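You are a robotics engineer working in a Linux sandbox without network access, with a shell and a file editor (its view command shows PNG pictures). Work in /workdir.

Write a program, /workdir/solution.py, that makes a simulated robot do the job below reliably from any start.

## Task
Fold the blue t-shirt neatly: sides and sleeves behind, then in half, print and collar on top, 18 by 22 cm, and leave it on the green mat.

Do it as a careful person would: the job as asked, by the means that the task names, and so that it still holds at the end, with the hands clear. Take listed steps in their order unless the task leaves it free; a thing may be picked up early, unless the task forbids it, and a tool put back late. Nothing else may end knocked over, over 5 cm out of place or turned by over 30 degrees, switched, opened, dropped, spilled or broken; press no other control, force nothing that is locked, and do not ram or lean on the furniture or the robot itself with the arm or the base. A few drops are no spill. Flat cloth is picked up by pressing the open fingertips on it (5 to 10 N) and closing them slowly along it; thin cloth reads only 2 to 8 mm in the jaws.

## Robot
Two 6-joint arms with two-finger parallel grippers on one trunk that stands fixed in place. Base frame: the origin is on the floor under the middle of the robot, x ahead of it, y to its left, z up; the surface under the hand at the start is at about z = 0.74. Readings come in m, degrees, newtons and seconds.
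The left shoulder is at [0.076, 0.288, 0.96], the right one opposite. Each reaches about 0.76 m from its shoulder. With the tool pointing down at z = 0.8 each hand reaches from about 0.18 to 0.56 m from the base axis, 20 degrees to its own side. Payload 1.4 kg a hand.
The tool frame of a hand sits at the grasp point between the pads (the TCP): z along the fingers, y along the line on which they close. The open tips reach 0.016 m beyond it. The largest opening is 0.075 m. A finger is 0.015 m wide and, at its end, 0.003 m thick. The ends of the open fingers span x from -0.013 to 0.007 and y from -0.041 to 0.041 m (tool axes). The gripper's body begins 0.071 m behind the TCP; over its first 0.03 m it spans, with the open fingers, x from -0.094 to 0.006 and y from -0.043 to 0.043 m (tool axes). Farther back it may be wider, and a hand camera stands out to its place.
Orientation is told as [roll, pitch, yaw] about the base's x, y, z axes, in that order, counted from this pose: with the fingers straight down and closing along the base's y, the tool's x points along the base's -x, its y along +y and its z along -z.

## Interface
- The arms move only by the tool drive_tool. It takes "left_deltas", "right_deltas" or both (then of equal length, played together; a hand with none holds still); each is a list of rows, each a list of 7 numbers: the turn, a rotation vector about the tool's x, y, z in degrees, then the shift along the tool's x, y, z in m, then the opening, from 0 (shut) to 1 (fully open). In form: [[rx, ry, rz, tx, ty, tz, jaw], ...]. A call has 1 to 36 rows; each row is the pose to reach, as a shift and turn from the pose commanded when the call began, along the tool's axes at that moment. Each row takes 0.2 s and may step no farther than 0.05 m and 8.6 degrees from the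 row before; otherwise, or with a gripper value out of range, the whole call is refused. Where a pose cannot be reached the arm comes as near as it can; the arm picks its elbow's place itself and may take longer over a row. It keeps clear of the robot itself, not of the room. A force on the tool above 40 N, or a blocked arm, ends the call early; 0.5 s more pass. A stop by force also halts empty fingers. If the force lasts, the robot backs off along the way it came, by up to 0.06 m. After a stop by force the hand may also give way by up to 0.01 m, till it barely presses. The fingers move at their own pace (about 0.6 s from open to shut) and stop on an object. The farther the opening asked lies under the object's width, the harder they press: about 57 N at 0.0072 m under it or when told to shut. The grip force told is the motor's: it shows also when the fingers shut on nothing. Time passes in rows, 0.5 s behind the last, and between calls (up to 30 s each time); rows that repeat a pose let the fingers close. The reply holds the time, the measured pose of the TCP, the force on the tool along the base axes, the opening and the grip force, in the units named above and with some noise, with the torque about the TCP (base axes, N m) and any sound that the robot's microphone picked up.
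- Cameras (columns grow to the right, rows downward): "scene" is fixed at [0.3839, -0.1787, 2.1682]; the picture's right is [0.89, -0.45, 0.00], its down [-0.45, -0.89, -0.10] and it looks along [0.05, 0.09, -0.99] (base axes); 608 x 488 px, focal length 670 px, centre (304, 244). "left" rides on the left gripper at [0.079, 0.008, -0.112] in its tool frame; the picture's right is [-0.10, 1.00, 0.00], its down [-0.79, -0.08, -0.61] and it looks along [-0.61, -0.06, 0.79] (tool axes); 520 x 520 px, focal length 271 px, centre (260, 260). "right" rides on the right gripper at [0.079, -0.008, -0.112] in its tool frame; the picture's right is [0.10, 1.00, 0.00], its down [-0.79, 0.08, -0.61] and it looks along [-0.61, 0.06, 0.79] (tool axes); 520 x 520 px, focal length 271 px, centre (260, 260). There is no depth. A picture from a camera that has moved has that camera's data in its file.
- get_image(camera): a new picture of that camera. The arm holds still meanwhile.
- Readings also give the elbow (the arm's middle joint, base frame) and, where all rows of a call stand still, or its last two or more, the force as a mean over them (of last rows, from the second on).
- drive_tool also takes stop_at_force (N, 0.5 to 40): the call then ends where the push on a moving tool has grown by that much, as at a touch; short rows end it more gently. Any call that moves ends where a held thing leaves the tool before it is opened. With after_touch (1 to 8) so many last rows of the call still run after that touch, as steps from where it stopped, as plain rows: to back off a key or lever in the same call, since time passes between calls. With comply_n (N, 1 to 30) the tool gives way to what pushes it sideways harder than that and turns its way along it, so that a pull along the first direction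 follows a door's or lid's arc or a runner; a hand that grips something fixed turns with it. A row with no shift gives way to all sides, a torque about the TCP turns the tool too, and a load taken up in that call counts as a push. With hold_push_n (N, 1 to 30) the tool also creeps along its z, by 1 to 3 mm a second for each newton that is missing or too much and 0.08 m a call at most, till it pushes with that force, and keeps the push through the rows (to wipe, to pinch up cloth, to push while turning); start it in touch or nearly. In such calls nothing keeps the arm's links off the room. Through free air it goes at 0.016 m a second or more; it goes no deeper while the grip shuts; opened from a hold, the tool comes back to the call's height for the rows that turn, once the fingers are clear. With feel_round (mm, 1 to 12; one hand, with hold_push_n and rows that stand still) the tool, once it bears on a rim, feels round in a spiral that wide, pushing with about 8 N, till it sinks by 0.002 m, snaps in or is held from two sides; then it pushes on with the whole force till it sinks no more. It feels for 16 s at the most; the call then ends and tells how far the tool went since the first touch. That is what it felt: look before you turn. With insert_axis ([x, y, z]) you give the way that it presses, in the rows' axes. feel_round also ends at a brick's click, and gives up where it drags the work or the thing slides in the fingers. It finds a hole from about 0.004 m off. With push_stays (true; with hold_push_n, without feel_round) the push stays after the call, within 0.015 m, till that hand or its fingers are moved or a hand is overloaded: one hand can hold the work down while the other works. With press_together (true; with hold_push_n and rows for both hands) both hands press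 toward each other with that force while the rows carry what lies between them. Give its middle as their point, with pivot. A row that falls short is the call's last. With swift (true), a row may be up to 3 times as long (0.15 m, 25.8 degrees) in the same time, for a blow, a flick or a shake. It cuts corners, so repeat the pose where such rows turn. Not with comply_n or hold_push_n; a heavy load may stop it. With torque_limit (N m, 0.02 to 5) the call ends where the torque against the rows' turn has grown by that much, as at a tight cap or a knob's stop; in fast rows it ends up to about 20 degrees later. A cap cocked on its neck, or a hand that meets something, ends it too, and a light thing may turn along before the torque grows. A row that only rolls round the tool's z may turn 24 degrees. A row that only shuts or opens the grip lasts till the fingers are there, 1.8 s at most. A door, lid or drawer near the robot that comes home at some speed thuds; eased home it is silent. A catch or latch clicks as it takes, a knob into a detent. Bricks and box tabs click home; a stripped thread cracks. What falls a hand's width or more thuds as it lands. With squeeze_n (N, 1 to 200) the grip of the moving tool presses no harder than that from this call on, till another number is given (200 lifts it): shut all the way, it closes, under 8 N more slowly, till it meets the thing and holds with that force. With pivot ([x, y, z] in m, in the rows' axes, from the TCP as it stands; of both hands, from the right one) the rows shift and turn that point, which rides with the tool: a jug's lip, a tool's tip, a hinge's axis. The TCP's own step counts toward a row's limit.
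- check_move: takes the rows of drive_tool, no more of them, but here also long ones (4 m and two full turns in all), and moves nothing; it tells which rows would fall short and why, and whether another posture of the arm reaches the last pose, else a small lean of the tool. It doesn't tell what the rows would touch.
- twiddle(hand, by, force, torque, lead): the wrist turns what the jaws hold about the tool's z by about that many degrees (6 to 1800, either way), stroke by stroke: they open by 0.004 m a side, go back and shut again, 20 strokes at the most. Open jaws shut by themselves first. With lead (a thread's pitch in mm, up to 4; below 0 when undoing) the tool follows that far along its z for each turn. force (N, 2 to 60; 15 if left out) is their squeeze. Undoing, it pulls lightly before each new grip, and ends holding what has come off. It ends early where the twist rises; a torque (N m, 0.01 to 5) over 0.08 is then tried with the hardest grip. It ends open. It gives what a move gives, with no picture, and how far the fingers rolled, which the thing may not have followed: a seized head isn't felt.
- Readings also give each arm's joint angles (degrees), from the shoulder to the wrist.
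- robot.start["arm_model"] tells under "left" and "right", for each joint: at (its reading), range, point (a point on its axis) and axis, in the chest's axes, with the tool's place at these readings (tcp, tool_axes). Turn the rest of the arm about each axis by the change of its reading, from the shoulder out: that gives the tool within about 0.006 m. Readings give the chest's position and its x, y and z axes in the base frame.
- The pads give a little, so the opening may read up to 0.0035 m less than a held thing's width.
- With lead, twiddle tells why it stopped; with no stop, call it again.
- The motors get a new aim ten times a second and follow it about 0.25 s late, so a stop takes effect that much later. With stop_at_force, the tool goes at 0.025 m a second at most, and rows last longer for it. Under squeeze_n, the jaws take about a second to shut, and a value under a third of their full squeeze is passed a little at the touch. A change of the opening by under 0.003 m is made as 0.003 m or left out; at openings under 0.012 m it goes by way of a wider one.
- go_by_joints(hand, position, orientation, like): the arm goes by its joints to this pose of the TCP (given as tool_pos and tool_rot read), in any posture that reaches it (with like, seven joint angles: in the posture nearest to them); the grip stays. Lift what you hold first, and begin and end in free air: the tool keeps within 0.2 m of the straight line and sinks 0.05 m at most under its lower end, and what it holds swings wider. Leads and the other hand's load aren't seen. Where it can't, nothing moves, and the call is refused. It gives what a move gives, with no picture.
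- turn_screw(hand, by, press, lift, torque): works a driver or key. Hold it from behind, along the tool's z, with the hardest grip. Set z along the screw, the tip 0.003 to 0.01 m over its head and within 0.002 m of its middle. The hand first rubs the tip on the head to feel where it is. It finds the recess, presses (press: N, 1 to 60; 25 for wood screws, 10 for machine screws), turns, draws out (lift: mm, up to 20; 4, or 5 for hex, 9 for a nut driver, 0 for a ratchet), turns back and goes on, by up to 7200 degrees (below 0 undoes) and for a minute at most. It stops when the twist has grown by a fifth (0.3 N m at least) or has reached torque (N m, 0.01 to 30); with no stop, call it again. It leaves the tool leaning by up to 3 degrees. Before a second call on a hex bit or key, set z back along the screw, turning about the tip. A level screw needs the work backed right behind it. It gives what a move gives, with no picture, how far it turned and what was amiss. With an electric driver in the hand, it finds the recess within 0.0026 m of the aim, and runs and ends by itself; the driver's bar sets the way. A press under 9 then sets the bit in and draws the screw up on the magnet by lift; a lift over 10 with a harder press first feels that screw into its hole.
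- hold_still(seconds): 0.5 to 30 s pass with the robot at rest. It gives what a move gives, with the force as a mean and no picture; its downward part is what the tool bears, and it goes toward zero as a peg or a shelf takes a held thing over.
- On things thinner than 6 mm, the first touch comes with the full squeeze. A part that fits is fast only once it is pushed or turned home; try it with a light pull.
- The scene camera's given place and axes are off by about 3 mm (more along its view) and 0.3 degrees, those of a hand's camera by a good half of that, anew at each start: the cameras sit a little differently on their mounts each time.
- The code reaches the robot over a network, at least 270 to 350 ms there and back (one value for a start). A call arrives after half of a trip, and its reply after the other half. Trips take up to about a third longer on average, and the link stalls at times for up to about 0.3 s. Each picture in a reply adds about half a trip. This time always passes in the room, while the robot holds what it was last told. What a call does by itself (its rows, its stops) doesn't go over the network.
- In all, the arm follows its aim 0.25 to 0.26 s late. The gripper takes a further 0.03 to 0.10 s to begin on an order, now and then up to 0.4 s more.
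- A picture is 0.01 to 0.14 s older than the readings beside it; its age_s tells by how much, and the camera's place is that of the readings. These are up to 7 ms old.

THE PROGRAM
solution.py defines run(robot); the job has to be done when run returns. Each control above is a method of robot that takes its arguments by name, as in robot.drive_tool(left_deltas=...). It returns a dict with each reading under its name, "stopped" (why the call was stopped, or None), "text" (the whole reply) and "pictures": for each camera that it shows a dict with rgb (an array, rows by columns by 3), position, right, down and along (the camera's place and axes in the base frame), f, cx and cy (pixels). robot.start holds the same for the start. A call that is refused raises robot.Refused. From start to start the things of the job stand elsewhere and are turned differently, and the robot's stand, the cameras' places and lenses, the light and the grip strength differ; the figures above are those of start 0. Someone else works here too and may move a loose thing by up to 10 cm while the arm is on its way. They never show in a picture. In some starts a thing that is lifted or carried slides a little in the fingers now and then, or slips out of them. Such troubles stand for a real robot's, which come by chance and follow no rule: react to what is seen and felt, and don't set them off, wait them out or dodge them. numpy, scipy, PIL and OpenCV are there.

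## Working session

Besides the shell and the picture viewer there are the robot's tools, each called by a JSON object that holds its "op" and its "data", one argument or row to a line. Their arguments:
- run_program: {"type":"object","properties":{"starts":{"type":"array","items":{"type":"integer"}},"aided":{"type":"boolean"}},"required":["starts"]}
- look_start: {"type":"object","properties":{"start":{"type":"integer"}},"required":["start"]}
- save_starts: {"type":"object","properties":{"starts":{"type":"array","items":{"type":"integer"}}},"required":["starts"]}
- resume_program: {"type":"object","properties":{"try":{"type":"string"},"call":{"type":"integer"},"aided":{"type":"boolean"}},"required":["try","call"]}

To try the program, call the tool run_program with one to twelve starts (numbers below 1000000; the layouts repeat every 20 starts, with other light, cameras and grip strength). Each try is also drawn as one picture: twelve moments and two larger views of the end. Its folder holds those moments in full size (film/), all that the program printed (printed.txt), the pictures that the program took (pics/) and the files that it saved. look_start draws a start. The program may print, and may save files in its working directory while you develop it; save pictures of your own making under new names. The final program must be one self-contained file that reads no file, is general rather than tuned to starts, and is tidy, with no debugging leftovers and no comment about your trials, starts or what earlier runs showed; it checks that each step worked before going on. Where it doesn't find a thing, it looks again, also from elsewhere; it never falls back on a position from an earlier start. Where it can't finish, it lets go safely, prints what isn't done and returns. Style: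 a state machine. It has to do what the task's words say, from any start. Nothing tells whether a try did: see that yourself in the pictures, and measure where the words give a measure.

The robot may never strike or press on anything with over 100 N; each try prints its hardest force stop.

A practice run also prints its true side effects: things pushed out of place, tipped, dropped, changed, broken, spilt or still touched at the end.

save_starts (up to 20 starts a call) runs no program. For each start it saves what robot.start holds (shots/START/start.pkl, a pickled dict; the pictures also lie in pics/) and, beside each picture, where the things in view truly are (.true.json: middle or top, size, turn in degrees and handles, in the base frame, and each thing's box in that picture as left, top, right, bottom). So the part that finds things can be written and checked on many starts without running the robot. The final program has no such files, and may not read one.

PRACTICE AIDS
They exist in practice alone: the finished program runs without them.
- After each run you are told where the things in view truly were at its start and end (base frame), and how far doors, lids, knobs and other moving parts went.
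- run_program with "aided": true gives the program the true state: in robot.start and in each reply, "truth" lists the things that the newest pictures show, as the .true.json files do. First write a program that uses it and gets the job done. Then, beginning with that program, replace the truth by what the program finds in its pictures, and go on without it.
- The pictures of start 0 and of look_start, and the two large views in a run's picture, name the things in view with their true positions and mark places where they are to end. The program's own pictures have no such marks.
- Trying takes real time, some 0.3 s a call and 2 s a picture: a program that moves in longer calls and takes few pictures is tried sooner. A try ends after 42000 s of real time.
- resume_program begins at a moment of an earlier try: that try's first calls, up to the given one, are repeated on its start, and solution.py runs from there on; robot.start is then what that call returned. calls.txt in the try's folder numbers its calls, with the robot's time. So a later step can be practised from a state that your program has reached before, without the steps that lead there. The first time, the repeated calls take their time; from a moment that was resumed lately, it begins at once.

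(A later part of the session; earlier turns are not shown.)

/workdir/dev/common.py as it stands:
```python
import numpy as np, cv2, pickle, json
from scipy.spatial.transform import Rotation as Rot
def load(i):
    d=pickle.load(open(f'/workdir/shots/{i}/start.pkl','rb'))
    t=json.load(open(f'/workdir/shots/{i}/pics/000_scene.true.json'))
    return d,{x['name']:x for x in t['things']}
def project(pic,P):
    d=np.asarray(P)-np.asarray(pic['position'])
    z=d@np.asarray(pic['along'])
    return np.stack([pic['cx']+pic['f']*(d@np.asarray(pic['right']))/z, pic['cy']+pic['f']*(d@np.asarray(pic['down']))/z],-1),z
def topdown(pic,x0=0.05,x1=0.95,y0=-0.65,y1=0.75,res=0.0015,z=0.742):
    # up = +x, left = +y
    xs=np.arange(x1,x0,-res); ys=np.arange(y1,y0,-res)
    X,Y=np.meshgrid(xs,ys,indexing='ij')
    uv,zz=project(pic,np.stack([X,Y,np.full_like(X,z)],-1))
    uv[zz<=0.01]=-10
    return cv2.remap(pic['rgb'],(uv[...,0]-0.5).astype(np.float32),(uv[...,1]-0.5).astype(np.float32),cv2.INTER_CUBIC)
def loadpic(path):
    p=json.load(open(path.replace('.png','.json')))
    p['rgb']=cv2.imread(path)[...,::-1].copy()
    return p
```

```bash
cd /workdir && cat src/a_geometry.py src/b_vision.py
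```

```text
"""Fold the blue t-shirt to 18 x 22 cm, print and collar on top, and leave it on the green mat."""
import collections
import contextlib
import enum
import itertools
import re

import cv2
import numpy as np
from scipy.optimize import least_squares
from scipy.spatial.transform import Rotation

TABLE_Z = 0.74
CLOTH_Z = 0.743
WIDTH, LENGTH = 0.18, 0.22

# The flat shirt's outline: u across, v from the middle of the hem to the collar.
HALF_OUTLINE = np.array([(0.1655, 0), (0.1665, 0.262), (0.204, 0.249), (0.258, 0.338),
                         (0.238, 0.354), (0.152, 0.402), (0.076, 0.431), (0.054, 0.447),
                         (0.03, 0.435), (0, 0.432)])
SHIRT = np.vstack([HALF_OUTLINE, (HALF_OUTLINE * [-1, 1])[-2::-1]])


class Trouble(Exception):
    """A step did not go as it should."""


# ---------------------------------------------------------------- plane geometry

def unit(vector):
    return np.asarray(vector, float) / np.linalg.norm(vector)


def heading(degrees):
    return np.array([np.cos(np.radians(degrees)), np.sin(np.radians(degrees))])


def bearing(vector):
    return np.degrees(np.arctan2(vector[1], vector[0]))


def wrap(degrees):
    return (degrees + 180) % 360 - 180


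class Frame:
    """A place on the table: an origin, and axes u and v turned by `angle` from x and y."""

    def __init__(self, origin, angle):
        self.origin, self.angle = np.array(origin, float), float(angle)
        self.u, self.v = heading(angle), heading(angle + 90)

    def world(self, points):
        return self.origin + np.asarray(points, float) @ [self.u, self.v]

    def local(self, points):
        return (np.asarray(points, float) - self.origin) @ np.array([self.u, self.v]).T

    @staticmethod
    def through(local, world, angle):
        """The frame of that angle which has its point `local` at `world`."""
        return Frame(np.asarray(world) - Frame((0, 0), angle).world(local), angle)


def rectangle(width, length):
    return np.array([(1, -1), (1, 1), (-1, 1), (-1, -1)]) * [width / 2, length / 2]


def folded_in(outline, side, at_hem, at_shoulder):
    """An outline with one side folded in, along a line so far from the middle at its two ends."""
    kept = []
    for a, b in zip(outline, np.roll(outline, -1, 0)):
        over_a, over_b = (side * u - at_hem - (at_shoulder - at_hem) * v / 0.42 for u, v in (a, b))
        if over_a <= 0:
            kept.append(a)
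        if over_a * over_b < 0:
            kept.append(a + (b - a) * over_a / (over_a - over_b))
    return np.array(kept)


def with_creases(creases):
    """The shirt's outline with its sides folded in; `creases` has the two distances for each side."""
    outline = SHIRT
    for side, crease in creases.items():
        outline = folded_in(outline, side, *crease)
    return outline


def distance_outside(points, polygon):
    """Signed distances of points from an anticlockwise polygon, negative inside."""
    sides = np.roll(polygon, -1, 0) - polygon
    offsets = points[:, None] - polygon
    along = np.clip((offsets * sides).sum(-1) / (sides ** 2).sum(-1), 0, 1)
    distance = np.linalg.norm(offsets - along[..., None] * sides, axis=-1).min(1)
    spans = (offsets[..., 1] >= 0) != (offsets[..., 1] >= sides[:, 1])
    left = (sides[:, 0] * offsets[..., 1] - sides[:, 1] * offsets[..., 0]) * sides[:, 1] > 0
    return np.where((spans & left).sum(1) % 2, -distance, distance)


def robust_fit(misfit, spread, scales=(8, 3, 1)):
    """The parameters that make misfit() small, outliers aside; `spread` is their expected size."""
    def residuals(x, scale):
        r = misfit(x * spread) / scale
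        return np.r_[0.4 * scale * np.sign(r) * np.sqrt(np.log1p(r ** 2)), x]

    x = np.zeros(len(spread))
    for scale in scales:
        x = least_squares(residuals, x, args=(scale,), max_nfev=25).x
    return x * spread


# ---------------------------------------------------------------- seeing

MAP_CORNER, MAP_CELL, MAP_SHAPE = np.array([0.04, -0.72]), 0.002, (460, 760)
MAP_POINTS = MAP_CORNER + MAP_CELL * np.dstack(np.indices(MAP_SHAPE))


def cleaned(mask, size=3):
    return cv2.morphologyEx(mask.astype(np.uint8), cv2.MORPH_OPEN, np.ones((size, size))) > 0


def largest_patch(mask):
    """The largest connected patch of a mask, with its holes filled."""
    contours, _ = cv2.findContours(mask.astype(np.uint8), cv2.RETR_EXTERNAL, cv2.CHAIN_APPROX_NONE)
    patch = np.zeros(mask.shape, np.uint8)
    if contours:
        cv2.drawContours(patch, [max(contours, key=cv2.contourArea)], -1, 1, -1)
    return patch > 0


def grown(mask, distance):
    return cv2.distanceTransform((~mask).astype(np.uint8), cv2.DIST_L2, 3) * MAP_CELL <= distance


def area(mask):
    return mask.sum() * MAP_CELL ** 2


def drawn(polygon):
    """A polygon on the table, as a mask of the map."""
    mask = np.zeros(MAP_SHAPE, np.uint8)
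    cells = np.round((polygon - MAP_CORNER)[:, ::-1] / MAP_CELL * 16).astype(np.int32)
    return cv2.fillPoly(mask, [cells], 1, shift=4) > 0


def box_round(mask, angle):
    """The smallest rectangle round a mask of the map: its frame, nearest to `angle`, and size."""
    middle, size, turn = cv2.minAreaRect(MAP_POINTS[mask].astype(np.float32))
    quarters = round(wrap(angle - turn) / 90)
    return Frame(middle, wrap(turn + 90 * quarters)), np.array(size[::-1] if quarters % 2 else size)


class View:
    """One picture, sorted by colour, and the camera that took it."""

    def __init__(self, picture, gripper=()):
        """`gripper` lists the convex parts of a hand that stand in its own camera's way."""
        self.position = np.array(picture["position"], float)
        self.axes = np.array([picture[name] for name in ("right", "down", "along")], float)
        self.focal, self.centre = picture["f"], np.array([picture["cx"], picture["cy"]])
        logs = np.log(cv2.GaussianBlur(picture["rgb"].astype(np.float32), (0, 0), 0.8) + 8)
        red, green, blue = logs.transpose(2, 0, 1)
        self.green = cleaned((green - (red + blue) / 2 > 0.2) & (green - red > 0.15)
                             & (green - blue > 0.1))
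        self.blue = cleaned(blue - red > 0.22) & ~self.green
        self.hidden = np.zeros(self.blue.shape, np.uint8)
        for part in gripper:
            cv2.fillConvexPoly(self.hidden, cv2.convexHull(self.pixels(part).astype(np.int32)), 1)
        self.hidden = cv2.dilate(self.hidden, np.ones((9, 9))) > 0
        self.blue_edge, self.green_edge = (self._edge(mask, green, 0.8 if gripper else 0.15)
                                           for mask in (self.blue, self.green))

    def _edge(self, mask, brightness, darker):
        """Pixels where a mask ends on the table, and not at a dark part of the robot."""
        rows, columns = np.nonzero(mask[:, 1:] != mask[:, :-1])
        across = np.c_[columns + 1.0, rows + 0.5]
        rows, columns = np.nonzero(mask[1:] != mask[:-1])
        pixels = np.vstack([across, np.c_[columns + 0.5, rows + 1.0]])
        pixels = pixels[((pixels > 6) & (pixels < np.array(mask.shape[::-1]) - 6)).all(1)]
        pixels = np.random.default_rng(0).permutation(pixels)[::3]
        down, right = np.gradient(cv2.GaussianBlur(mask.astype(np.float32), (0, 0), 2))
        columns, rows = pixels.astype(int).T
        inward = np.c_[right[rows, columns], down[rows, columns]]
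        inward *= 5 / (np.linalg.norm(inward, axis=1, keepdims=True) + 1e-9)
        inside, outside = (brightness[tuple((pixels + sign * inward).astype(int).T[::-1])]
                           for sign in (1, -1))
        return pixels[(outside > inside - darker) & ~self.hidden[rows, columns]]

    def pixels(self, points):
        rays = (points - self.position) @ self.axes.T
        return self.centre + self.focal * rays[..., :2] / np.maximum(rays[..., 2:], 1e-3)

    def on_table(self, pixels, z=CLOTH_Z, turn=np.eye(3), position=None):
        """Where the rays through pixels meet the height z, and how far away that is."""
        position = self.position if position is None else position
        rays = np.c_[(pixels - self.centre) / self.focal, np.ones(len(pixels))] @ self.axes @ turn.T
        depth = (z - position[2]) / np.minimum(rays[:, 2], -1e-3)
        return position[:2] + depth[:, None] * rays[:, :2], depth

    def mapped(self, mask):
        """A mask of the picture as a mask of the map."""
        pixels = self.pixels(np.dstack([MAP_POINTS, np.full(MAP_SHAPE, CLOTH_Z)])) - 0.5
        return cv2.remap(mask.astype(np.float32), pixels.astype(np.float32), None,
                         cv2.INTER_LINEAR) > 0.5

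    def edge_points(self, pixels, patch):
        """The edge pixels that belong to a patch of the map, as points on the table."""
        points, _ = self.on_table(pixels)
        cells = np.round((points - MAP_CORNER) / MAP_CELL).astype(int)
        on_map = ((cells >= 0) & (cells < MAP_SHAPE)).all(1)
        rim = cv2.morphologyEx(patch.astype(np.uint8), cv2.MORPH_GRADIENT, np.ones((7, 7)))
        return points[on_map][rim[tuple(cells[on_map].T)] > 0]


def fit_outline(points, frame, outline_of, spread=()):
    """Move a frame, and set the sizes in outline_of(*sizes), so that it meets edge points."""
    middle = frame.local(points).mean(0)

    def moved(x):
        return Frame.through(middle, frame.world(middle) + x[:2], frame.angle + x[2])

    x = robust_fit(lambda x: distance_outside(moved(x).local(points), outline_of(*x[3:])) / 0.002,
                   np.array([0.03, 0.03, 6, *spread]))
    return moved(x), x[3:]


class Sight:
    """The shirt and the mat on the map of the table, from one or more views."""

    def __init__(self, *views):
        self.seen = np.any([view.mapped(~view.hidden) for view in views], 0)
        self.blue = np.any([view.mapped(view.blue) for view in views], 0)
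        self.green = largest_patch(np.any([view.mapped(view.green) for view in views], 0))
        self.cloth = largest_patch(self.blue)
        self.cloth_edge = np.vstack([view.edge_points(view.blue_edge, self.cloth) for view in views])
        self.mat_edge = np.vstack([view.edge_points(view.green_edge, self.green) for view in views])
        self.shows_both = (min(area(self.cloth), area(self.green)) > 0.015
                           and min(len(self.cloth_edge), len(self.mat_edge)) > 30)

    def mat(self):
        """The mat's frame and its corners."""
        frame, size = box_round(self.green, 0)
        frame, more = fit_outline(self.mat_edge, frame, lambda *more: rectangle(*(size + more)),
                                  (0.01, 0.01))
        return frame, frame.world(rectangle(*(size + more)))

    def silhouette(self):
        contours, _ = cv2.findContours(self.cloth.astype(np.uint8), cv2.RETR_EXTERNAL,
                                       cv2.CHAIN_APPROX_NONE)
        return MAP_CORNER + MAP_CELL * contours[0][::3, 0, ::-1]

    def search(self, outline, angles):
        """The frame, roughly, in which an outline best covers the blue."""
        step = 4
        evidence = cv2.resize(np.where(self.blue, 1, -0.3 * self.seen).astype(np.float32), None,
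                              fx=1 / step, fy=1 / step, interpolation=cv2.INTER_AREA)
        middle = (outline.min(0) + outline.max(0)) / 2
        size = int(np.linalg.norm(outline - middle, axis=1).max() / (step * MAP_CELL)) + 1
        best = -np.inf, None
        for angle in angles:
            cells = Frame.through(middle, (0, 0), angle).world(outline) / (step * MAP_CELL) + size
            stamp = cv2.fillPoly(np.zeros((2 * size + 1,) * 2, np.float32),
                                 [np.round(cells[:, ::-1]).astype(np.int32)], 1)
            score = cv2.filter2D(evidence, -1, stamp, borderType=cv2.BORDER_CONSTANT)
            cell = np.array(np.unravel_index(score.argmax(), score.shape))
            if score.max() > best[0]:
                place = MAP_CORNER + MAP_CELL * (step * cell + (step - 1) / 2)
                best = score.max(), Frame.through(middle, place, angle)
        return best[1]

    def match(self, outline_of, angles, spread=()):
        """Fit outline_of(*sizes) to the cloth: the share of its edge met, the frame, the sizes."""
        rough = self.search(outline_of(*np.zeros(len(spread))), angles)
        frame, sizes = fit_outline(self.cloth_edge, rough, outline_of, spread)
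        misses = distance_outside(frame.local(self.cloth_edge), outline_of(*sizes))
        return np.mean(abs(misses) < 0.006), frame, sizes

    def shows_print(self, corners):
        inside = ~grown(~drawn(corners), 0.015)
        return area(cleaned(inside & self.cloth & ~self.blue)) > 0.001

    def has_moved(self, view):
        """Whether a later view shows cloth or mat beside where they lay; arms only hide them."""
        return any(area(cleaned(view.mapped(now) & grown(then, 0.12) & ~grown(then, 0.006))) > 0.0015
                   for now, then in ((view.blue, self.cloth), (view.green, self.green)))
```

```bash
cd /workdir && cat dev/hooks.py dev/devlog.py dev/build.sh; ls; ls dev
```

```text
def _hook(cls,name,after):
    f=getattr(cls,name)
    def g(s,*a,**k):
        r=f(s,*a,**k); after(s,r,*a,**k); return r
    setattr(cls,name,g)
def _look(s,r):
    d=distance_outside(s.shirt.local(s.sight.cloth_edge),s.outline)
    LOG('LOOK',s.shirt.origin,s.shirt.angle,'near',np.array(s.creases[-1]),'far',np.array(s.creases[1]),'in',float(np.mean(abs(d)<0.006)),'out',float(d.max()),'size',s.size if s.size is None else np.array(s.size),'mat',s.mat.origin,'->',r.name)
    if s.size is not None: LOG('  fill',float(area(s.sight.cloth)/np.prod(s.size)))
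_hook(Job,'look',_look)
_hook(Job,'relocate',lambda s,r,hand,frame,spot,h:LOG('  seen',hand.name,frame.local(r.origin)))
def _take(s,r,targets,spots,h):
    for hand,g in r.items(): LOG('  TOOK',hand.name,'want',float(spots[hand].depth),'depth',float(g.depth),'gap',float(hand.gap),'at',g.frame.local(g.pose[XY]),'edge',spots[hand].edge,'pose',g.pose)
_hook(Job,'take',_take)
_hook(Job,'plan_slide',lambda s,r,*a:r and LOG('SLIDE',*[p[k] for p in r.values() for k in (0,-1)]))
_hook(Arms,'calibrate',lambda s,r,hand,*a:LOG('cal',r,np.degrees(hand.wrist_error)))
_hook(Arms,'press',lambda s,r,t,p:[LOG('  pressed',h.name,h.measured) for h in t])
def _release(s,hands,f=Arms.release):
    if PICS:
        for h in hands: s.view(h)
    f(s,hands)
Arms.release=_release
PICS=True
_print=print
def print(*a): _print(*a); LOG('PRINT',*a)
def run(robot):
    if 'vary' in globals(): vary(robot)
    Job(Spy(robot)).run()

# ---- development hooks
import time as _time
_log=open('log.txt','w')
def LOG(*a):
    _log.write(' '.join(np.array2string(np.asarray(x,float),precision=3,suppress_small=True,separator=',',max_line_width=999).replace(' ','') if isinstance(x,(np.ndarray,tuple)) else (f'{x:.4g}' if isinstance(x,float) else str(x)) for x in a)+'\n'); _log.flush()
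class Spy:
    def __init__(s,robot): s.robot=robot; s.start=robot.start; s.n=0; s.truth=None; s.Refused=robot.Refused; s.t=0
    def __getattr__(s,name):
        def f(**kw):
            r=getattr(s.robot,name)(**kw); s.n+=1
            if name=='drive_tool':
                s.t=r['time_s']
                LOG(f"   #{s.n} t={r['time_s']} rows={len(kw.get('left_deltas') or kw.get('right_deltas'))}",*[f"{h[0]}:{r[h+'_tool_pos']}{r[h+'_tool_rot']} F{r[h+'_contact_force']} g{r[h+'_finger_gap']}".replace(', ',',') for h in ('left','right') if h+'_deltas' in kw],r['stopped'] or '',*[l for l in r['text'].split('\n') if 'reach' in l or 'sound' in l or 'heard' in l])
            elif name=='get_image':
                t=r.get('truth'); t=t.get('things',t) if isinstance(t,dict) else t
                for x in t or []:
                    if 'neck' in x: s.truth=x
                x=s.truth
                LOG(f"   #{s.n} pic {kw['camera']}",*([str([x['own_corners'],x['neck'],x['top_z'],x['lies_open']]).replace(' ','')] if x and kw['camera']=='scene' else []))
            return r
        return f
#!/bin/bash
cd /workdir; cat src/a_geometry.py src/b_vision.py src/c_motion.py src/d_job.py "$@" > solution.py
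dev
pics
runs
shots
solution.py
src
start0
al2.py
align.py
base.py
build.sh
clr.py
common.py
devlog.py
e1.py
e2.py
e3.py
e4.py
fake.py
fake2.py
fake3.py
hooks.py
hp.py
keys.py
kin.py
model7.py
mont.py
pic.py
r1.py
stages.py
td.py
x6.py
x6lib.py
```

```bash
cd /workdir && cat dev/r1.py; echo ------; head -c 600 dev/model7.py; echo; echo ------; cat dev/x6lib.py; echo -----; cat dev/stages.py dev/hp.py dev/pic.py dev/mont.py; ls runs runs/*009* | head -40
```

```text
def resumed(robot,P):
    robot.start=dict(robot.start); robot.start.setdefault('arm_model',MODEL)
    s=Job.__new__(Job); s.robot=robot; s.P=P; s.arms=A=Arms(robot); s.L,s.R=A.hands
    for h,e in zip(A.hands,([-0.525,0.593,0.191],[1.826,1.715,0.944])): h.wrist_error=np.radians(e); h.take_over()
    s.mat=Frame((0.55,-0.302),0); s.mat_outline=s.mat.world(rectangle(0.32,0.28)); s.shirt=Frame((0.686,0.01),87.7)
    return s
def drag(s):
    f=s.shirt; R,A,P=s.R,s.arms,s.P
    e=np.array([-abs(s.outline[0,0])+0.004,P['along']]); spots={R:(e,180,P['pdepth'])}
    s.pinch(spots,z=0.748); p=s.held[R]; goal=Frame(s.mat.origin,90); q=changed(p,XY,goal.world(f.local(p[XY]))); q[YAW]+=goal.angle-f.angle; z=TABLE_Z+P['lift']
    A.move({R:[changed(changed(p,XY,p[XY]*0.95+q[XY]*0.05),Z,z),changed(p*0.5+q*0.5,Z,z)]},step=0.015); A.view(R); s.robot.get_image(camera='scene')
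    A.move({R:[changed(p*0.1+q*0.9,Z,z),changed(q,Z,TABLE_Z+0.015)]},step=0.015,settle=1); s.release(spots)
    s.package()
def run(robot):
    s=resumed(Spy(robot),dict(bias=3,push=6,pdepth=0.03,along=0.0,lift=0.04))
    s.package(); drag(s)
------
MODEL={'left': {'at': [35.56, 24.1, 0.0, 81.4, 74.27, 90.44, 35.53], 'range': [[-148.0, 173.0], [-88.0, 118.0], [0.0, 0.0], [2.0, 175.0], [-88.0, 88.0], [2.0, 178.0], [-118.0, 118.0]], 'point': [[0.06, 0.3, -0.0409], [0.0763, 0.2883, 0.0], [0.0763, 0.2883, 0.0], [0.1639, 0.2257, 0.241], [0.369, 0.079, 0.2334], [0.4014, 0.0559, 0.1595], [0.3696, 0.079, 0.1241]], 'axis': [[0.0, 0.0, -1.0], [0.5815, 0.8135, 0.0], [0.0, 0.0, 0.0], [0.5815, 0.8135, 0.0], [0.5815, 0.8135, 0.0], [0.8135, -0.5815, 0.0041], [-0.0078, -0.0039, 1.0]], 'slides': [False, False, False, False, False, False, False], 'tcp': [0
------

LEANS=[0,6,-6,12,-12,18,-18,24,-24,30,-30,36,-36,42,-42]
class Job:
    def __init__(s,robot,P):
        s.robot=robot; s.P=P; s.arms=A=Arms(robot); s.L,s.R=A.hands
        v=View(robot.start['pictures']['scene']); m=v.mapped(v.blue)
        s.outline=SHIRT
        f=search(m,v.seen(),SHIRT,range(-180,180,5)); s.shirt,_=fit_outline(edge_points(v,v.blue_edge,m),f,lambda:SHIRT)
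        g=largest_patch(v.mapped(v.green)); c,sz,a=cv2.minAreaRect(MAP_POINTS[g].astype(np.float32))
        s.mat,ms=fit_outline(edge_points(v,v.green_edge,g),Frame(c,a),lambda a,b:rectangle(sz[0]+a,sz[1]+b),(0.01,0.01))
        s.mat_outline=s.mat.world(rectangle(*(sz+ms)))
        for h in A.hands: LOG('cal',A.calibrate(h,A.view(h,robot.start['pictures'][h.name]),s.shirt.world(SHIRT),s.mat_outline),np.degrees(h.wrist_error))
    def look(s,outline_of=None,spread=(),park=True):
        if park: s.arms.park()
        v=View(s.robot.get_image(camera='scene')['pictures']['scene']); m=v.mapped(v.blue,0.747)
        fixed=s.outline; outline_of=outline_of or (lambda:fixed)
        f=search(m,v.seen(),outline_of(*[0]*len(spread)),s.shirt.angle+np.arange(-20,21,5))
        pts=edge_points(v,v.blue_edge,m,0.746)
        s.shirt,x=fit_outline(pts,f,outline_of,spread); s.outline=outline_of(*x)
        d=distance_outside(s.shirt.local(pts),s.outline)
        LOG('LOOK',s.shirt.origin,s.shirt.angle,'sizes',x,'in',float(np.mean(abs(d)<0.005)),'out',float(d.max()),'inw',float(d.min()))
        return x
    def shift_seen(s,hand,frame,spot,z=CLOTH_Z):
        v=s.arms.view(hand); pts=frame.local(v.on_table(v.blue_edge,z)[0]); pts=pts[np.linalg.norm(pts-spot,axis=1)<0.09]
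        if len(pts)<15: LOG('  few points',len(pts)); return frame
        x=robust_fit(lambda x:distance_outside(pts-x,s.outline)/0.0015,np.array([0.015,0.015]))
        LOG('  seen',hand.name,x,len(pts),float(np.mean(abs(distance_outside(pts-x,s.outline))<0.003)))
        return Frame(frame.world(x),frame.angle)
    def plan_pinch(s,spots,frames,leans=None,room=0.04):
        opt={}
        for h,(e,n,depth) in spots.items():
            f=frames[h]; out=heading(f.angle+n); G=depth+0.013
            ps=[]
            for p in h.postures([f.world(e)+out*(G/2-depth)],[f.angle+n],(90,-90),leans[h] if leans else LEANS,G):
                if leans and p[0][LEAN]@f.u*e[0]>0: continue
                p[0][LEAN]-=out*s.P['bias']; ps.append(p)
            opt[h]=ps
        c=choose(opt,room)
        return c and {h:p[0] for h,p in c.items()}
    def pinch(s,spots,leans=None,room=0.04,z=CLOTH_Z):
        A=s.arms; frames={h:s.shirt for h in spots}
        T=s.plan_pinch(spots,frames,leans,room)
        if not T: raise Trouble('no posture')
        LOG('PINCH',*T.values()); A.hover(T)
        for h in spots:
            frames[h]=s.shift_seen(h,s.shirt,spots[h][0],z); T[h][XY]+=frames[h].origin-s.shirt.origin; T[h][Z]=TABLE_Z+0.001
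        F0={h:h.force for h in spots}
        A.press(T,s.P['push']); depths={}
        for h,(e,n,depth) in spots.items():
            f=s.shift_seen(h,frames[h],e,z); out=heading(f.angle+n); m=h.measured
            depths[h]=(f.world(e)-m[XY])@out+h.gap/2
            LOG('  pressed',h.name,'z',float(m[Z]),'dF',h.force-F0[h],'depth',float(depths[h]),'along',float((m[XY]-f.world(e))@heading(f.angle+n+90)),'lean',m[LEAN],'want',T[h][LEAN])
        A.move({h:[changed(h.aim,GAP,h.aim[GAP]*(1-t))-np.r_[0,0,0.0015*t,0,0,0,0] for t in np.arange(1,7)/6] for h in spots},settle=1,hold_push_n=s.P['push'])
        for h in spots: LOG('  closed',h.name,float(h.gap),h.measured); A.view(h)
        print('gaps',[h.gap for h in spots],np.round(list(depths.values()),3))
        s.held={h:changed(changed(T[h],XY,h.measured[XY]),GAP,0) for h in spots}
        A.rise(spots,0.008,s.P['push']); LOG('  risen',*[h.measured[:3] for h in spots],*[h.gap for h in spots])
        if min(h.gap for h in spots)<0.0008: print('EMPTY')
        return depths
    def release(s,hands):
        A=s.arms
        for h in hands: A.view(h)
        A.move({h:[changed(h.aim,GAP,0.03)] for h in hands}); A.move({h:[changed(h.aim,Z,h.aim[Z]+0.05)] for h in hands},step=0.025)
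    def side_spots(s,side):
        n=0 if side>0 else 180
        return {s.L:(np.array([side*0.256,s.P['v']]),n,s.P['tipdepth']),s.R:(np.array([side*0.1655,0.018]),n,s.P['depth'])}
    def fold_side(s,side,w):
        spots=s.side_spots(side); depths=s.pinch(spots); out=side*s.shirt.u; paths={}
        for h,(e,n,_) in spots.items():
            L=abs(e[0])-depths[h]-w[h]; D=2*L-{s.L:0.05,s.R:0.007}[h]; p0=s.held[h]
            paths[h]=[]
            for t in np.arange(2,13)/12:
                p=p0.copy(); p[XY]-=out*D*(1-np.cos(np.pi*t))/2; zend=0.025
                p[Z]=TABLE_Z+0.006+(0.85*L*np.sin(np.pi*t) if t<0.5 else zend+(0.85*L-zend)*np.sin(np.pi*t))
                p[LEAN]=p0[LEAN]*(1-t)+out*10*t
                paths[h].append(p)
            LOG('  arc',h.name,'L',float(L),'D',float(D))
        s.arms.move(paths,step=0.03,settle=1); s.release(spots)
    def slide(s,contacts,goal,z=0.745,gap=0.05,turns=(0,90,-90,180,45,-45,135,-135)):
        A=s.arms; f=s.shirt; mid=np.mean(list(contacts.values()),0); turn=wrap(goal.angle-f.angle)
        F=[Frame.through(mid,f.world(mid)*(1-t)+goal.world(mid)*t,f.angle+turn*t) for t in np.linspace(0,1,7)]
        plan=choose({h:list(itertools.islice(h.postures([g.world(c) for g in F],[g.angle for g in F],turns,LEANS,gap),8)) for h,c in contacts.items()})
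        if not plan: raise Trouble('no slide posture')
        LOG('SLIDE',*[p[k] for p in plan.values() for k in (0,-1)])
        A.hover({h:p[0] for h,p in plan.items()}); F0={h:h.force for h in plan}
        push=s.P['slide']; A.press({h:changed(p[0],Z,z) for h,p in plan.items()},push)
        zs={h:h.aim[Z]+push*h.give(h.aim[XY]) for h in plan}
        for h in plan: LOG('  pressed',h.name,float(h.measured[Z]),'dF',h.force-F0[h])
        A.move({h:[changed(q,Z,zs[h]-push*h.give(q[XY])) for q in p[1:]] for h,p in plan.items()},step=0.013,settle=1,hold_push_n=push)
        for k in range(2):
            err={h:p[-1][XY]-h.measured[XY] for h,p in plan.items()}; LOG('  lag',*err.values())
            if max(map(np.linalg.norm,err.values()))<0.006: break
            A.move({h:[changed(h.aim,XY,h.aim[XY]+err[h])] for h in plan},step=0.013,settle=1,hold_push_n=push)
        for h in plan: A.view(h)
        A.rise(plan,0.05,push)
        s.shirt=goal
    def sides(s):
        L,R=s.L,s.R; mat_left=s.mat_outline[:,1].max()
        if not s.plan_pinch(s.side_spots(-1),{h:s.shirt for h in (L,R)}):
            s.slide({L:(0.06,0.33),R:(0.02,0.035)},Frame((0.495,max(mat_left+0.04,-0.08)),0),z=0.743); s.look(park=False)
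        s.fold_side(-1,{L:0.09,R:0.09})
        a,b=s.look(lambda a,b:folded_in(SHIRT,-1,0.09+a,0.09+b),(0.015,0.015)); print('near',round(0.09+a,3),round(0.09+b,3))
        for k in range(2):
            s.slide({L:(-0.045,0.36),R:(-0.045,0.05)},Frame((0.315,max(mat_left+0.04,-0.08)),1),gap=0.03,turns=(90,-90)); s.look(park=False)
            if s.plan_pinch(s.side_spots(1),{h:s.shirt for h in (L,R)}): break
        s.fold_side(1,{L:0.09-np.clip(b,-0.01,0.01),R:0.09-np.clip(a,-0.01,0.01)})
        s.strip=lambda a,b:folded_in(folded_in(SHIRT,-1,0.09+a,0.09+b),1,0.09+a,0.09+b)
        a,b=s.look(s.strip,(0.015,0.015)); print('strip',round(0.18+2*a,3),round(0.18+2*b,3)); s.half=0.09+b
    def half_fold(s):
        L,R,A,P=s.L,s.R,s.arms,s.P; mat_left=s.mat_outline[:,1].max(); yc=max(0.0,mat_left+0.1)
        if P['way']=='far': s.slide({L:(0,0.36),R:(0,0.09)},Frame((0.16 if P['toe']>15 else 0.145,yc),-90),z=0.748); sides={L:-1,R:1}
        else: s.slide({L:(0,0.37),R:(0,0.13)},Frame((0.685,yc),90),z=0.748); sides={L:1,R:-1}
        a,b=s.look(s.strip,(0.015,0.015)); w=0.09+b; f=s.shirt
        u=w-0.02; v=np.interp(u,[0.054,0.076,0.152],[0.447,0.431,0.402])
        spots={h:(np.array([k*u,v]),90-k*P['toe'],P['sdepth']) for h,k in sides.items()}
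        lean=[28,-28,32,-32,36,-36,40,-40,44,-44]
        depths=s.pinch(spots,{h:lean for h in spots},room=0.02,z=0.745)
        vc=v-np.mean(list(depths.values())); H=P['H']
        pull=P['pull'] if P['way']=='far' else 0.0
        mid=np.mean([p[XY] for p in s.held.values()],0)
        def at(back,z,t): return {h:[changed(changed(changed(p,XY,p[XY]-f.v*back),Z,TABLE_Z+z),LEAN,p[LEAN]+f.v*P['roll']*t)] for h,p in s.held.items()}
        def go(pts,step=0.025):
            W=[at(*p) for p in pts]; A.move({h:[w[h][0] for w in W] for h in spots},step=step,settle=1)
        Lh=vc-0.218; D=2*Lh-0.03
        if P['arc']=='place':
            go([(0,0.2,0.5)],0.02); s.robot.get_image(camera='scene'); A.view(L); A.view(R)
            pull=0.14; go([(D-pull-(D-pull)*np.cos(t*np.pi/2)**1.0+0 if False else (D-pull)*np.sin(t*np.pi/2),0.04+0.16*np.cos(t*np.pi/2),0.5+t/2) for t in np.arange(1,9)/8])
        else:
            if pull: go([(-pull,0.02,0)],0.015)
            pts=[(-pull+D*(1-np.cos(np.pi*t))/2,(0.02+(H-0.02)*np.sin(np.pi*t)) if t<0.5 else (0.04+(H-0.04)*np.sin(np.pi*t)),t) for t in np.arange(1,17)/16]
            go(pts[:9]); s.robot.get_image(camera='scene'); A.view(L); A.view(R); go(pts[9:])
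        s.release(spots); s.package()
    def package(s):
        s.arms.park(); v=View(s.robot.get_image(camera='scene')['pictures']['scene']); m=largest_patch(v.mapped(v.blue,0.752))
        c,sz,a=cv2.minAreaRect(MAP_POINTS[m].astype(np.float32)); k=round(wrap(s.shirt.angle-a)/90); sz=sz[::-1] if k%2 else sz
        s.shirt=Frame(c,a+90*k); s.outline=rectangle(*sz); LOG('PACKAGE',np.array(c),s.shirt.angle,np.array(sz),float(m.sum()*4e-6/np.prod(sz)))
        print('package',np.round(sz,3),round(m.sum()*4e-6/np.prod(sz),2),getattr(s.robot,'truth',None) and s.robot.truth['top_z'])
    def to_mat(s):
        f=s.shirt; R,L,A=s.R,s.L,s.arms; goal=Frame(s.mat.origin,f.angle); lead=f.local(f.origin+[0,-1]); lead=np.round(lead)
        if s.P['carry']=='slide': s.slide({R:lead*0.045},goal,z=0.752,gap=0.07,turns=(0,180))
        elif s.P['carry']=='slidemid': s.slide({R:lead*0.01},goal,z=0.752,gap=0.07,turns=(0,180))
        else:
            e=lead*abs(s.outline[0]); spots={R:(e,bearing(lead),0.03)}
            s.pinch(spots,z=0.748); p=s.held[R]; q=changed(p,XY,p[XY]+goal.origin-f.origin); z=TABLE_Z+0.022
            A.move({R:[changed(changed(p,XY,p[XY]*0.9+q[XY]*0.1),Z,z),changed(q,Z,z),changed(q,Z,z-0.008)]},step=0.015,settle=1); s.release(spots)
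        s.package()
-----
"""one row a try: the scene picture of each LOOK from the given state on, cropped round the cloth"""
import sys,glob,re; sys.path.insert(0,'/workdir/dev')
from common import *
from pic import pics
def looks(run):
    out=[]
    for c,cam,f,prev,nxt in pics(run):
        if cam=='scene' and nxt.startswith('LOOK'):
            o=eval(nxt.split()[1]); a=float(nxt.split()[2]); st=nxt.split()[-1]; pk='size None' not in nxt
            mid=np.array(o)+(0 if pk else 0.22*np.array([-np.sin(np.radians(a)),np.cos(np.radians(a))]))
            out.append((c,st,f,mid,pk))
    return out
def tile(l,name,half=0.26,px=230):
    c,st,f,mid,pk=l
    im=topdown(loadpic(f),mid[0]-half,mid[0]+half,mid[1]-half,mid[1]+half,2*half/px,0.747)[:px,:px].copy()
    cv2.putText(im,f'{name} #{c} {st}',(3,12),0,0.42,(255,255,0)); return im
if __name__=='__main__':
    out,first,n,px=sys.argv[1],sys.argv[2],int(sys.argv[3]),int(sys.argv[4]); per=int(sys.argv[5]); rows=[]
    for r in sys.argv[6:]:
        L=looks(r); k=next((i for i,l in enumerate(L) if l[1]==first),max(0,len(L)-n))
        t=[tile(l,r.split('start')[-1],0.17 if l[4] else 0.26,px) for l in L[k:k+n]]
        t+=[np.zeros((px,px,3),np.uint8)]*(n-len(t)); rows.append(np.hstack(t))
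    while len(rows)%per: rows.append(rows[0]*0)
    cv2.imwrite(out,np.vstack([np.hstack(rows[k:k+per]) for k in range(0,len(rows),per)])[...,::-1])
"""hand pictures of the first visit to a state, one row a try"""
import sys; sys.path.insert(0,'/workdir/dev')
from pic import pics
import cv2,numpy as np
def seq(run,state,cams,visit=0):
    out=[];on=False;k=-1
    for c,cam,f,prev,nxt in pics(run):
        if cam=='scene' and nxt.startswith('LOOK'):
            if on: break
            if nxt.split()[-1]==state: k+=1; on=k==visit
        elif on and cam in cams: out.append((c,f))
    return out
if __name__=='__main__':
    out,state,cams,n,sc,per=sys.argv[1],sys.argv[2],sys.argv[3].split(','),int(sys.argv[4]),float(sys.argv[5]),int(sys.argv[6]); rows=[]
    for r in sys.argv[7:]:
        t=[]
        for c,f in seq(r,state,cams)[-n:]:
            im=cv2.resize(cv2.imread(f)[110:370,110:410],None,fx=sc,fy=sc,interpolation=cv2.INTER_CUBIC); cv2.putText(im,r.split('start')[-1]+f' #{c}',(3,14),0,0.5,(0,0,255)); t.append(im)
        rows.append(np.hstack(t+[t[0]*0]*(n-len(t))))
    while len(rows)%per: rows.append(rows[0]*0)
    cv2.imwrite(out,np.vstack([np.hstack(rows[k:k+per]) for k in range(0,len(rows),per)]))
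"""file of the picture taken in call n of a run (call numbers as in log.txt)"""
import glob,re
def pics(run):
    out={}; n=0
    by={c:sorted(glob.glob(f'{run}/pics/*_{c}.png'))[1:] for c in ('left','right','scene')}
    L=open(run+'/log.txt').read().split('\n'); res=[]
    for k,l in enumerate(L):
        m=re.match(r' *#(\d+) pic (\w+)',l)
        if m and by[m[2]]: res.append((int(m[1]),m[2],by[m[2]].pop(0),L[k-1],L[k+1]))
    return res
import sys,cv2,numpy as np
def mont(files,out,cols=3,size=None):
    ims=[cv2.imread(f) for f in files]
    H=max(i.shape[0] for i in ims); W=max(i.shape[1] for i in ims)
    o=[]
    for f,i in zip(files,ims):
        c=np.zeros((H,W,3),np.uint8); c[:i.shape[0],:i.shape[1]]=i
        if size: c=cv2.resize(c,None,fx=size,fy=size,interpolation=cv2.INTER_AREA)
        cv2.putText(c,'/'.join(f.split('/')[-3:])[-34:],(3,14),0,0.45,(0,0,255),1); o.append(c)
    while len(o)%cols: o.append(np.zeros_like(o[0]))
    cv2.imwrite(out,np.vstack([np.hstack(o[k:k+cols]) for k in range(0,len(o),cols)]))
if __name__=='__main__':
    mont(sys.argv[4:],sys.argv[1],int(sys.argv[2]),float(sys.argv[3]))
runs:
002_start19
003_start0
003_start1
003_start3
003_start6
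004_start14
005_start0
005_start1
005_start14
005_start17
005_start3
005_start6
006_start0
006_start1
006_start14
006_start16
006_start17
006_start2
006_start3
006_start4
006_start6
006_start7
007_start0
007_start1
007_start14
007_start16
007_start17
007_start2
007_start3
007_start4
007_start6
007_start7
008_start7
009_start100
009_start101
009_start102
009_start104
009_start105
009_start108
```

```bash
cd /workdir && python dev/stages.py /tmp/s.png TO_MAT 2 330 2 runs/009_start* && grep -h -A0 "TOOK right" runs/009_start104/log.txt | tail -2; sed -n '/TO_MAT/,$p' runs/009_start104/log.txt | cut -c1-220
```

```text
--
  TOOK right want 0.03 depth 0.03557 gap 0.0064 at [-0.067,-0.022] edge [-0.092,0.009] pose [0.605,-0.048,0.741,-0.868,24.05,3.136,0.]
LOOK [0.584,0.019] 89.13 near [0.085,0.084] far [0.094,0.088] in 0.9071 out 0.001332 size [0.184,0.21] mat [0.55,-0.302] -> TO_MAT
  fill 0.9603
   #74 t=182.0 rows=19 r:[0.5571,-0.0654,0.7991][5.7,-23.1,-4.1] F[1.2,-1.1,0.9] g0.0416 
   #75 pic scene
   #76 pic right
  seen right [0.001,-0.]
   #77 t=185.5 rows=8 r:[0.5746,-0.0584,0.7609][5.7,-24.3,-3.6] F[-6.2,-2.9,7.2] g0.0416 
   #78 t=187.3 rows=5 r:[0.5781,-0.0576,0.7605][6.0,-24.7,-3.8] F[-8.5,-3.2,8.5] g0.0416 
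  pressed right [0.588,-0.057,0.748,-0.943,26.427,4.339,0.042]
   #79 pic right
  seen right [0.001,-0.]
   #80 t=199.8 rows=7 r:[0.5948,-0.0489,0.7602][7.7,-27.2,-4.4] F[-5.3,-1.9,9.2] g0.0072 
   #81 t=201.4 rows=4 r:[0.6004,-0.0445,0.7665][7.2,-26.9,-4.1] F[-7.1,-3.4,3.3] g0.0064 
  TOOK right want 0.03 depth 0.03557 gap 0.0064 at [-0.067,-0.022] edge [-0.092,0.009] pose [0.605,-0.048,0.741,-0.868,24.05,3.136,0.]
   #82 t=207.9 rows=26 r:[0.5611,-0.3791,0.7773][6.0,-23.2,-2.9] F[-6.0,3.2,0.9] g0.004 
   #83 t=209.5 rows=4 r:[0.5629,-0.3835,0.7681][6.8,-23.3,-3.0] F[-6.8,3.4,5.1] g0.004 
   #84 pic right
   #85 t=211.6 rows=1 r:[0.5631,-0.3804,0.7701][7.5,-23.3,-3.0] F[-0.2,0.3,0.7] g0.03 
   #86 t=213.0 rows=3 r:[0.5546,-0.3865,0.7877][6.2,-21.3,-3.0] F[-0.1,1.6,-2.3] g0.03 
   #87 t=216.5 rows=13 r:[0.1961,-0.5229,0.9542][1.1,0.7,-47.0] F[0.3,2.5,-0.6] g0.04 
   #88 pic scene
LOOK [0.571,-0.296] 96.48 near [0.085,0.084] far [0.094,0.088] in 0.9742 out 0.0007344 size [0.185,0.212] mat [0.55,-0.302] -> CHECK
  fill 0.9543
PRINT The folded shirt lies on the mat and measures 18.5 by 21.2 cm.
```

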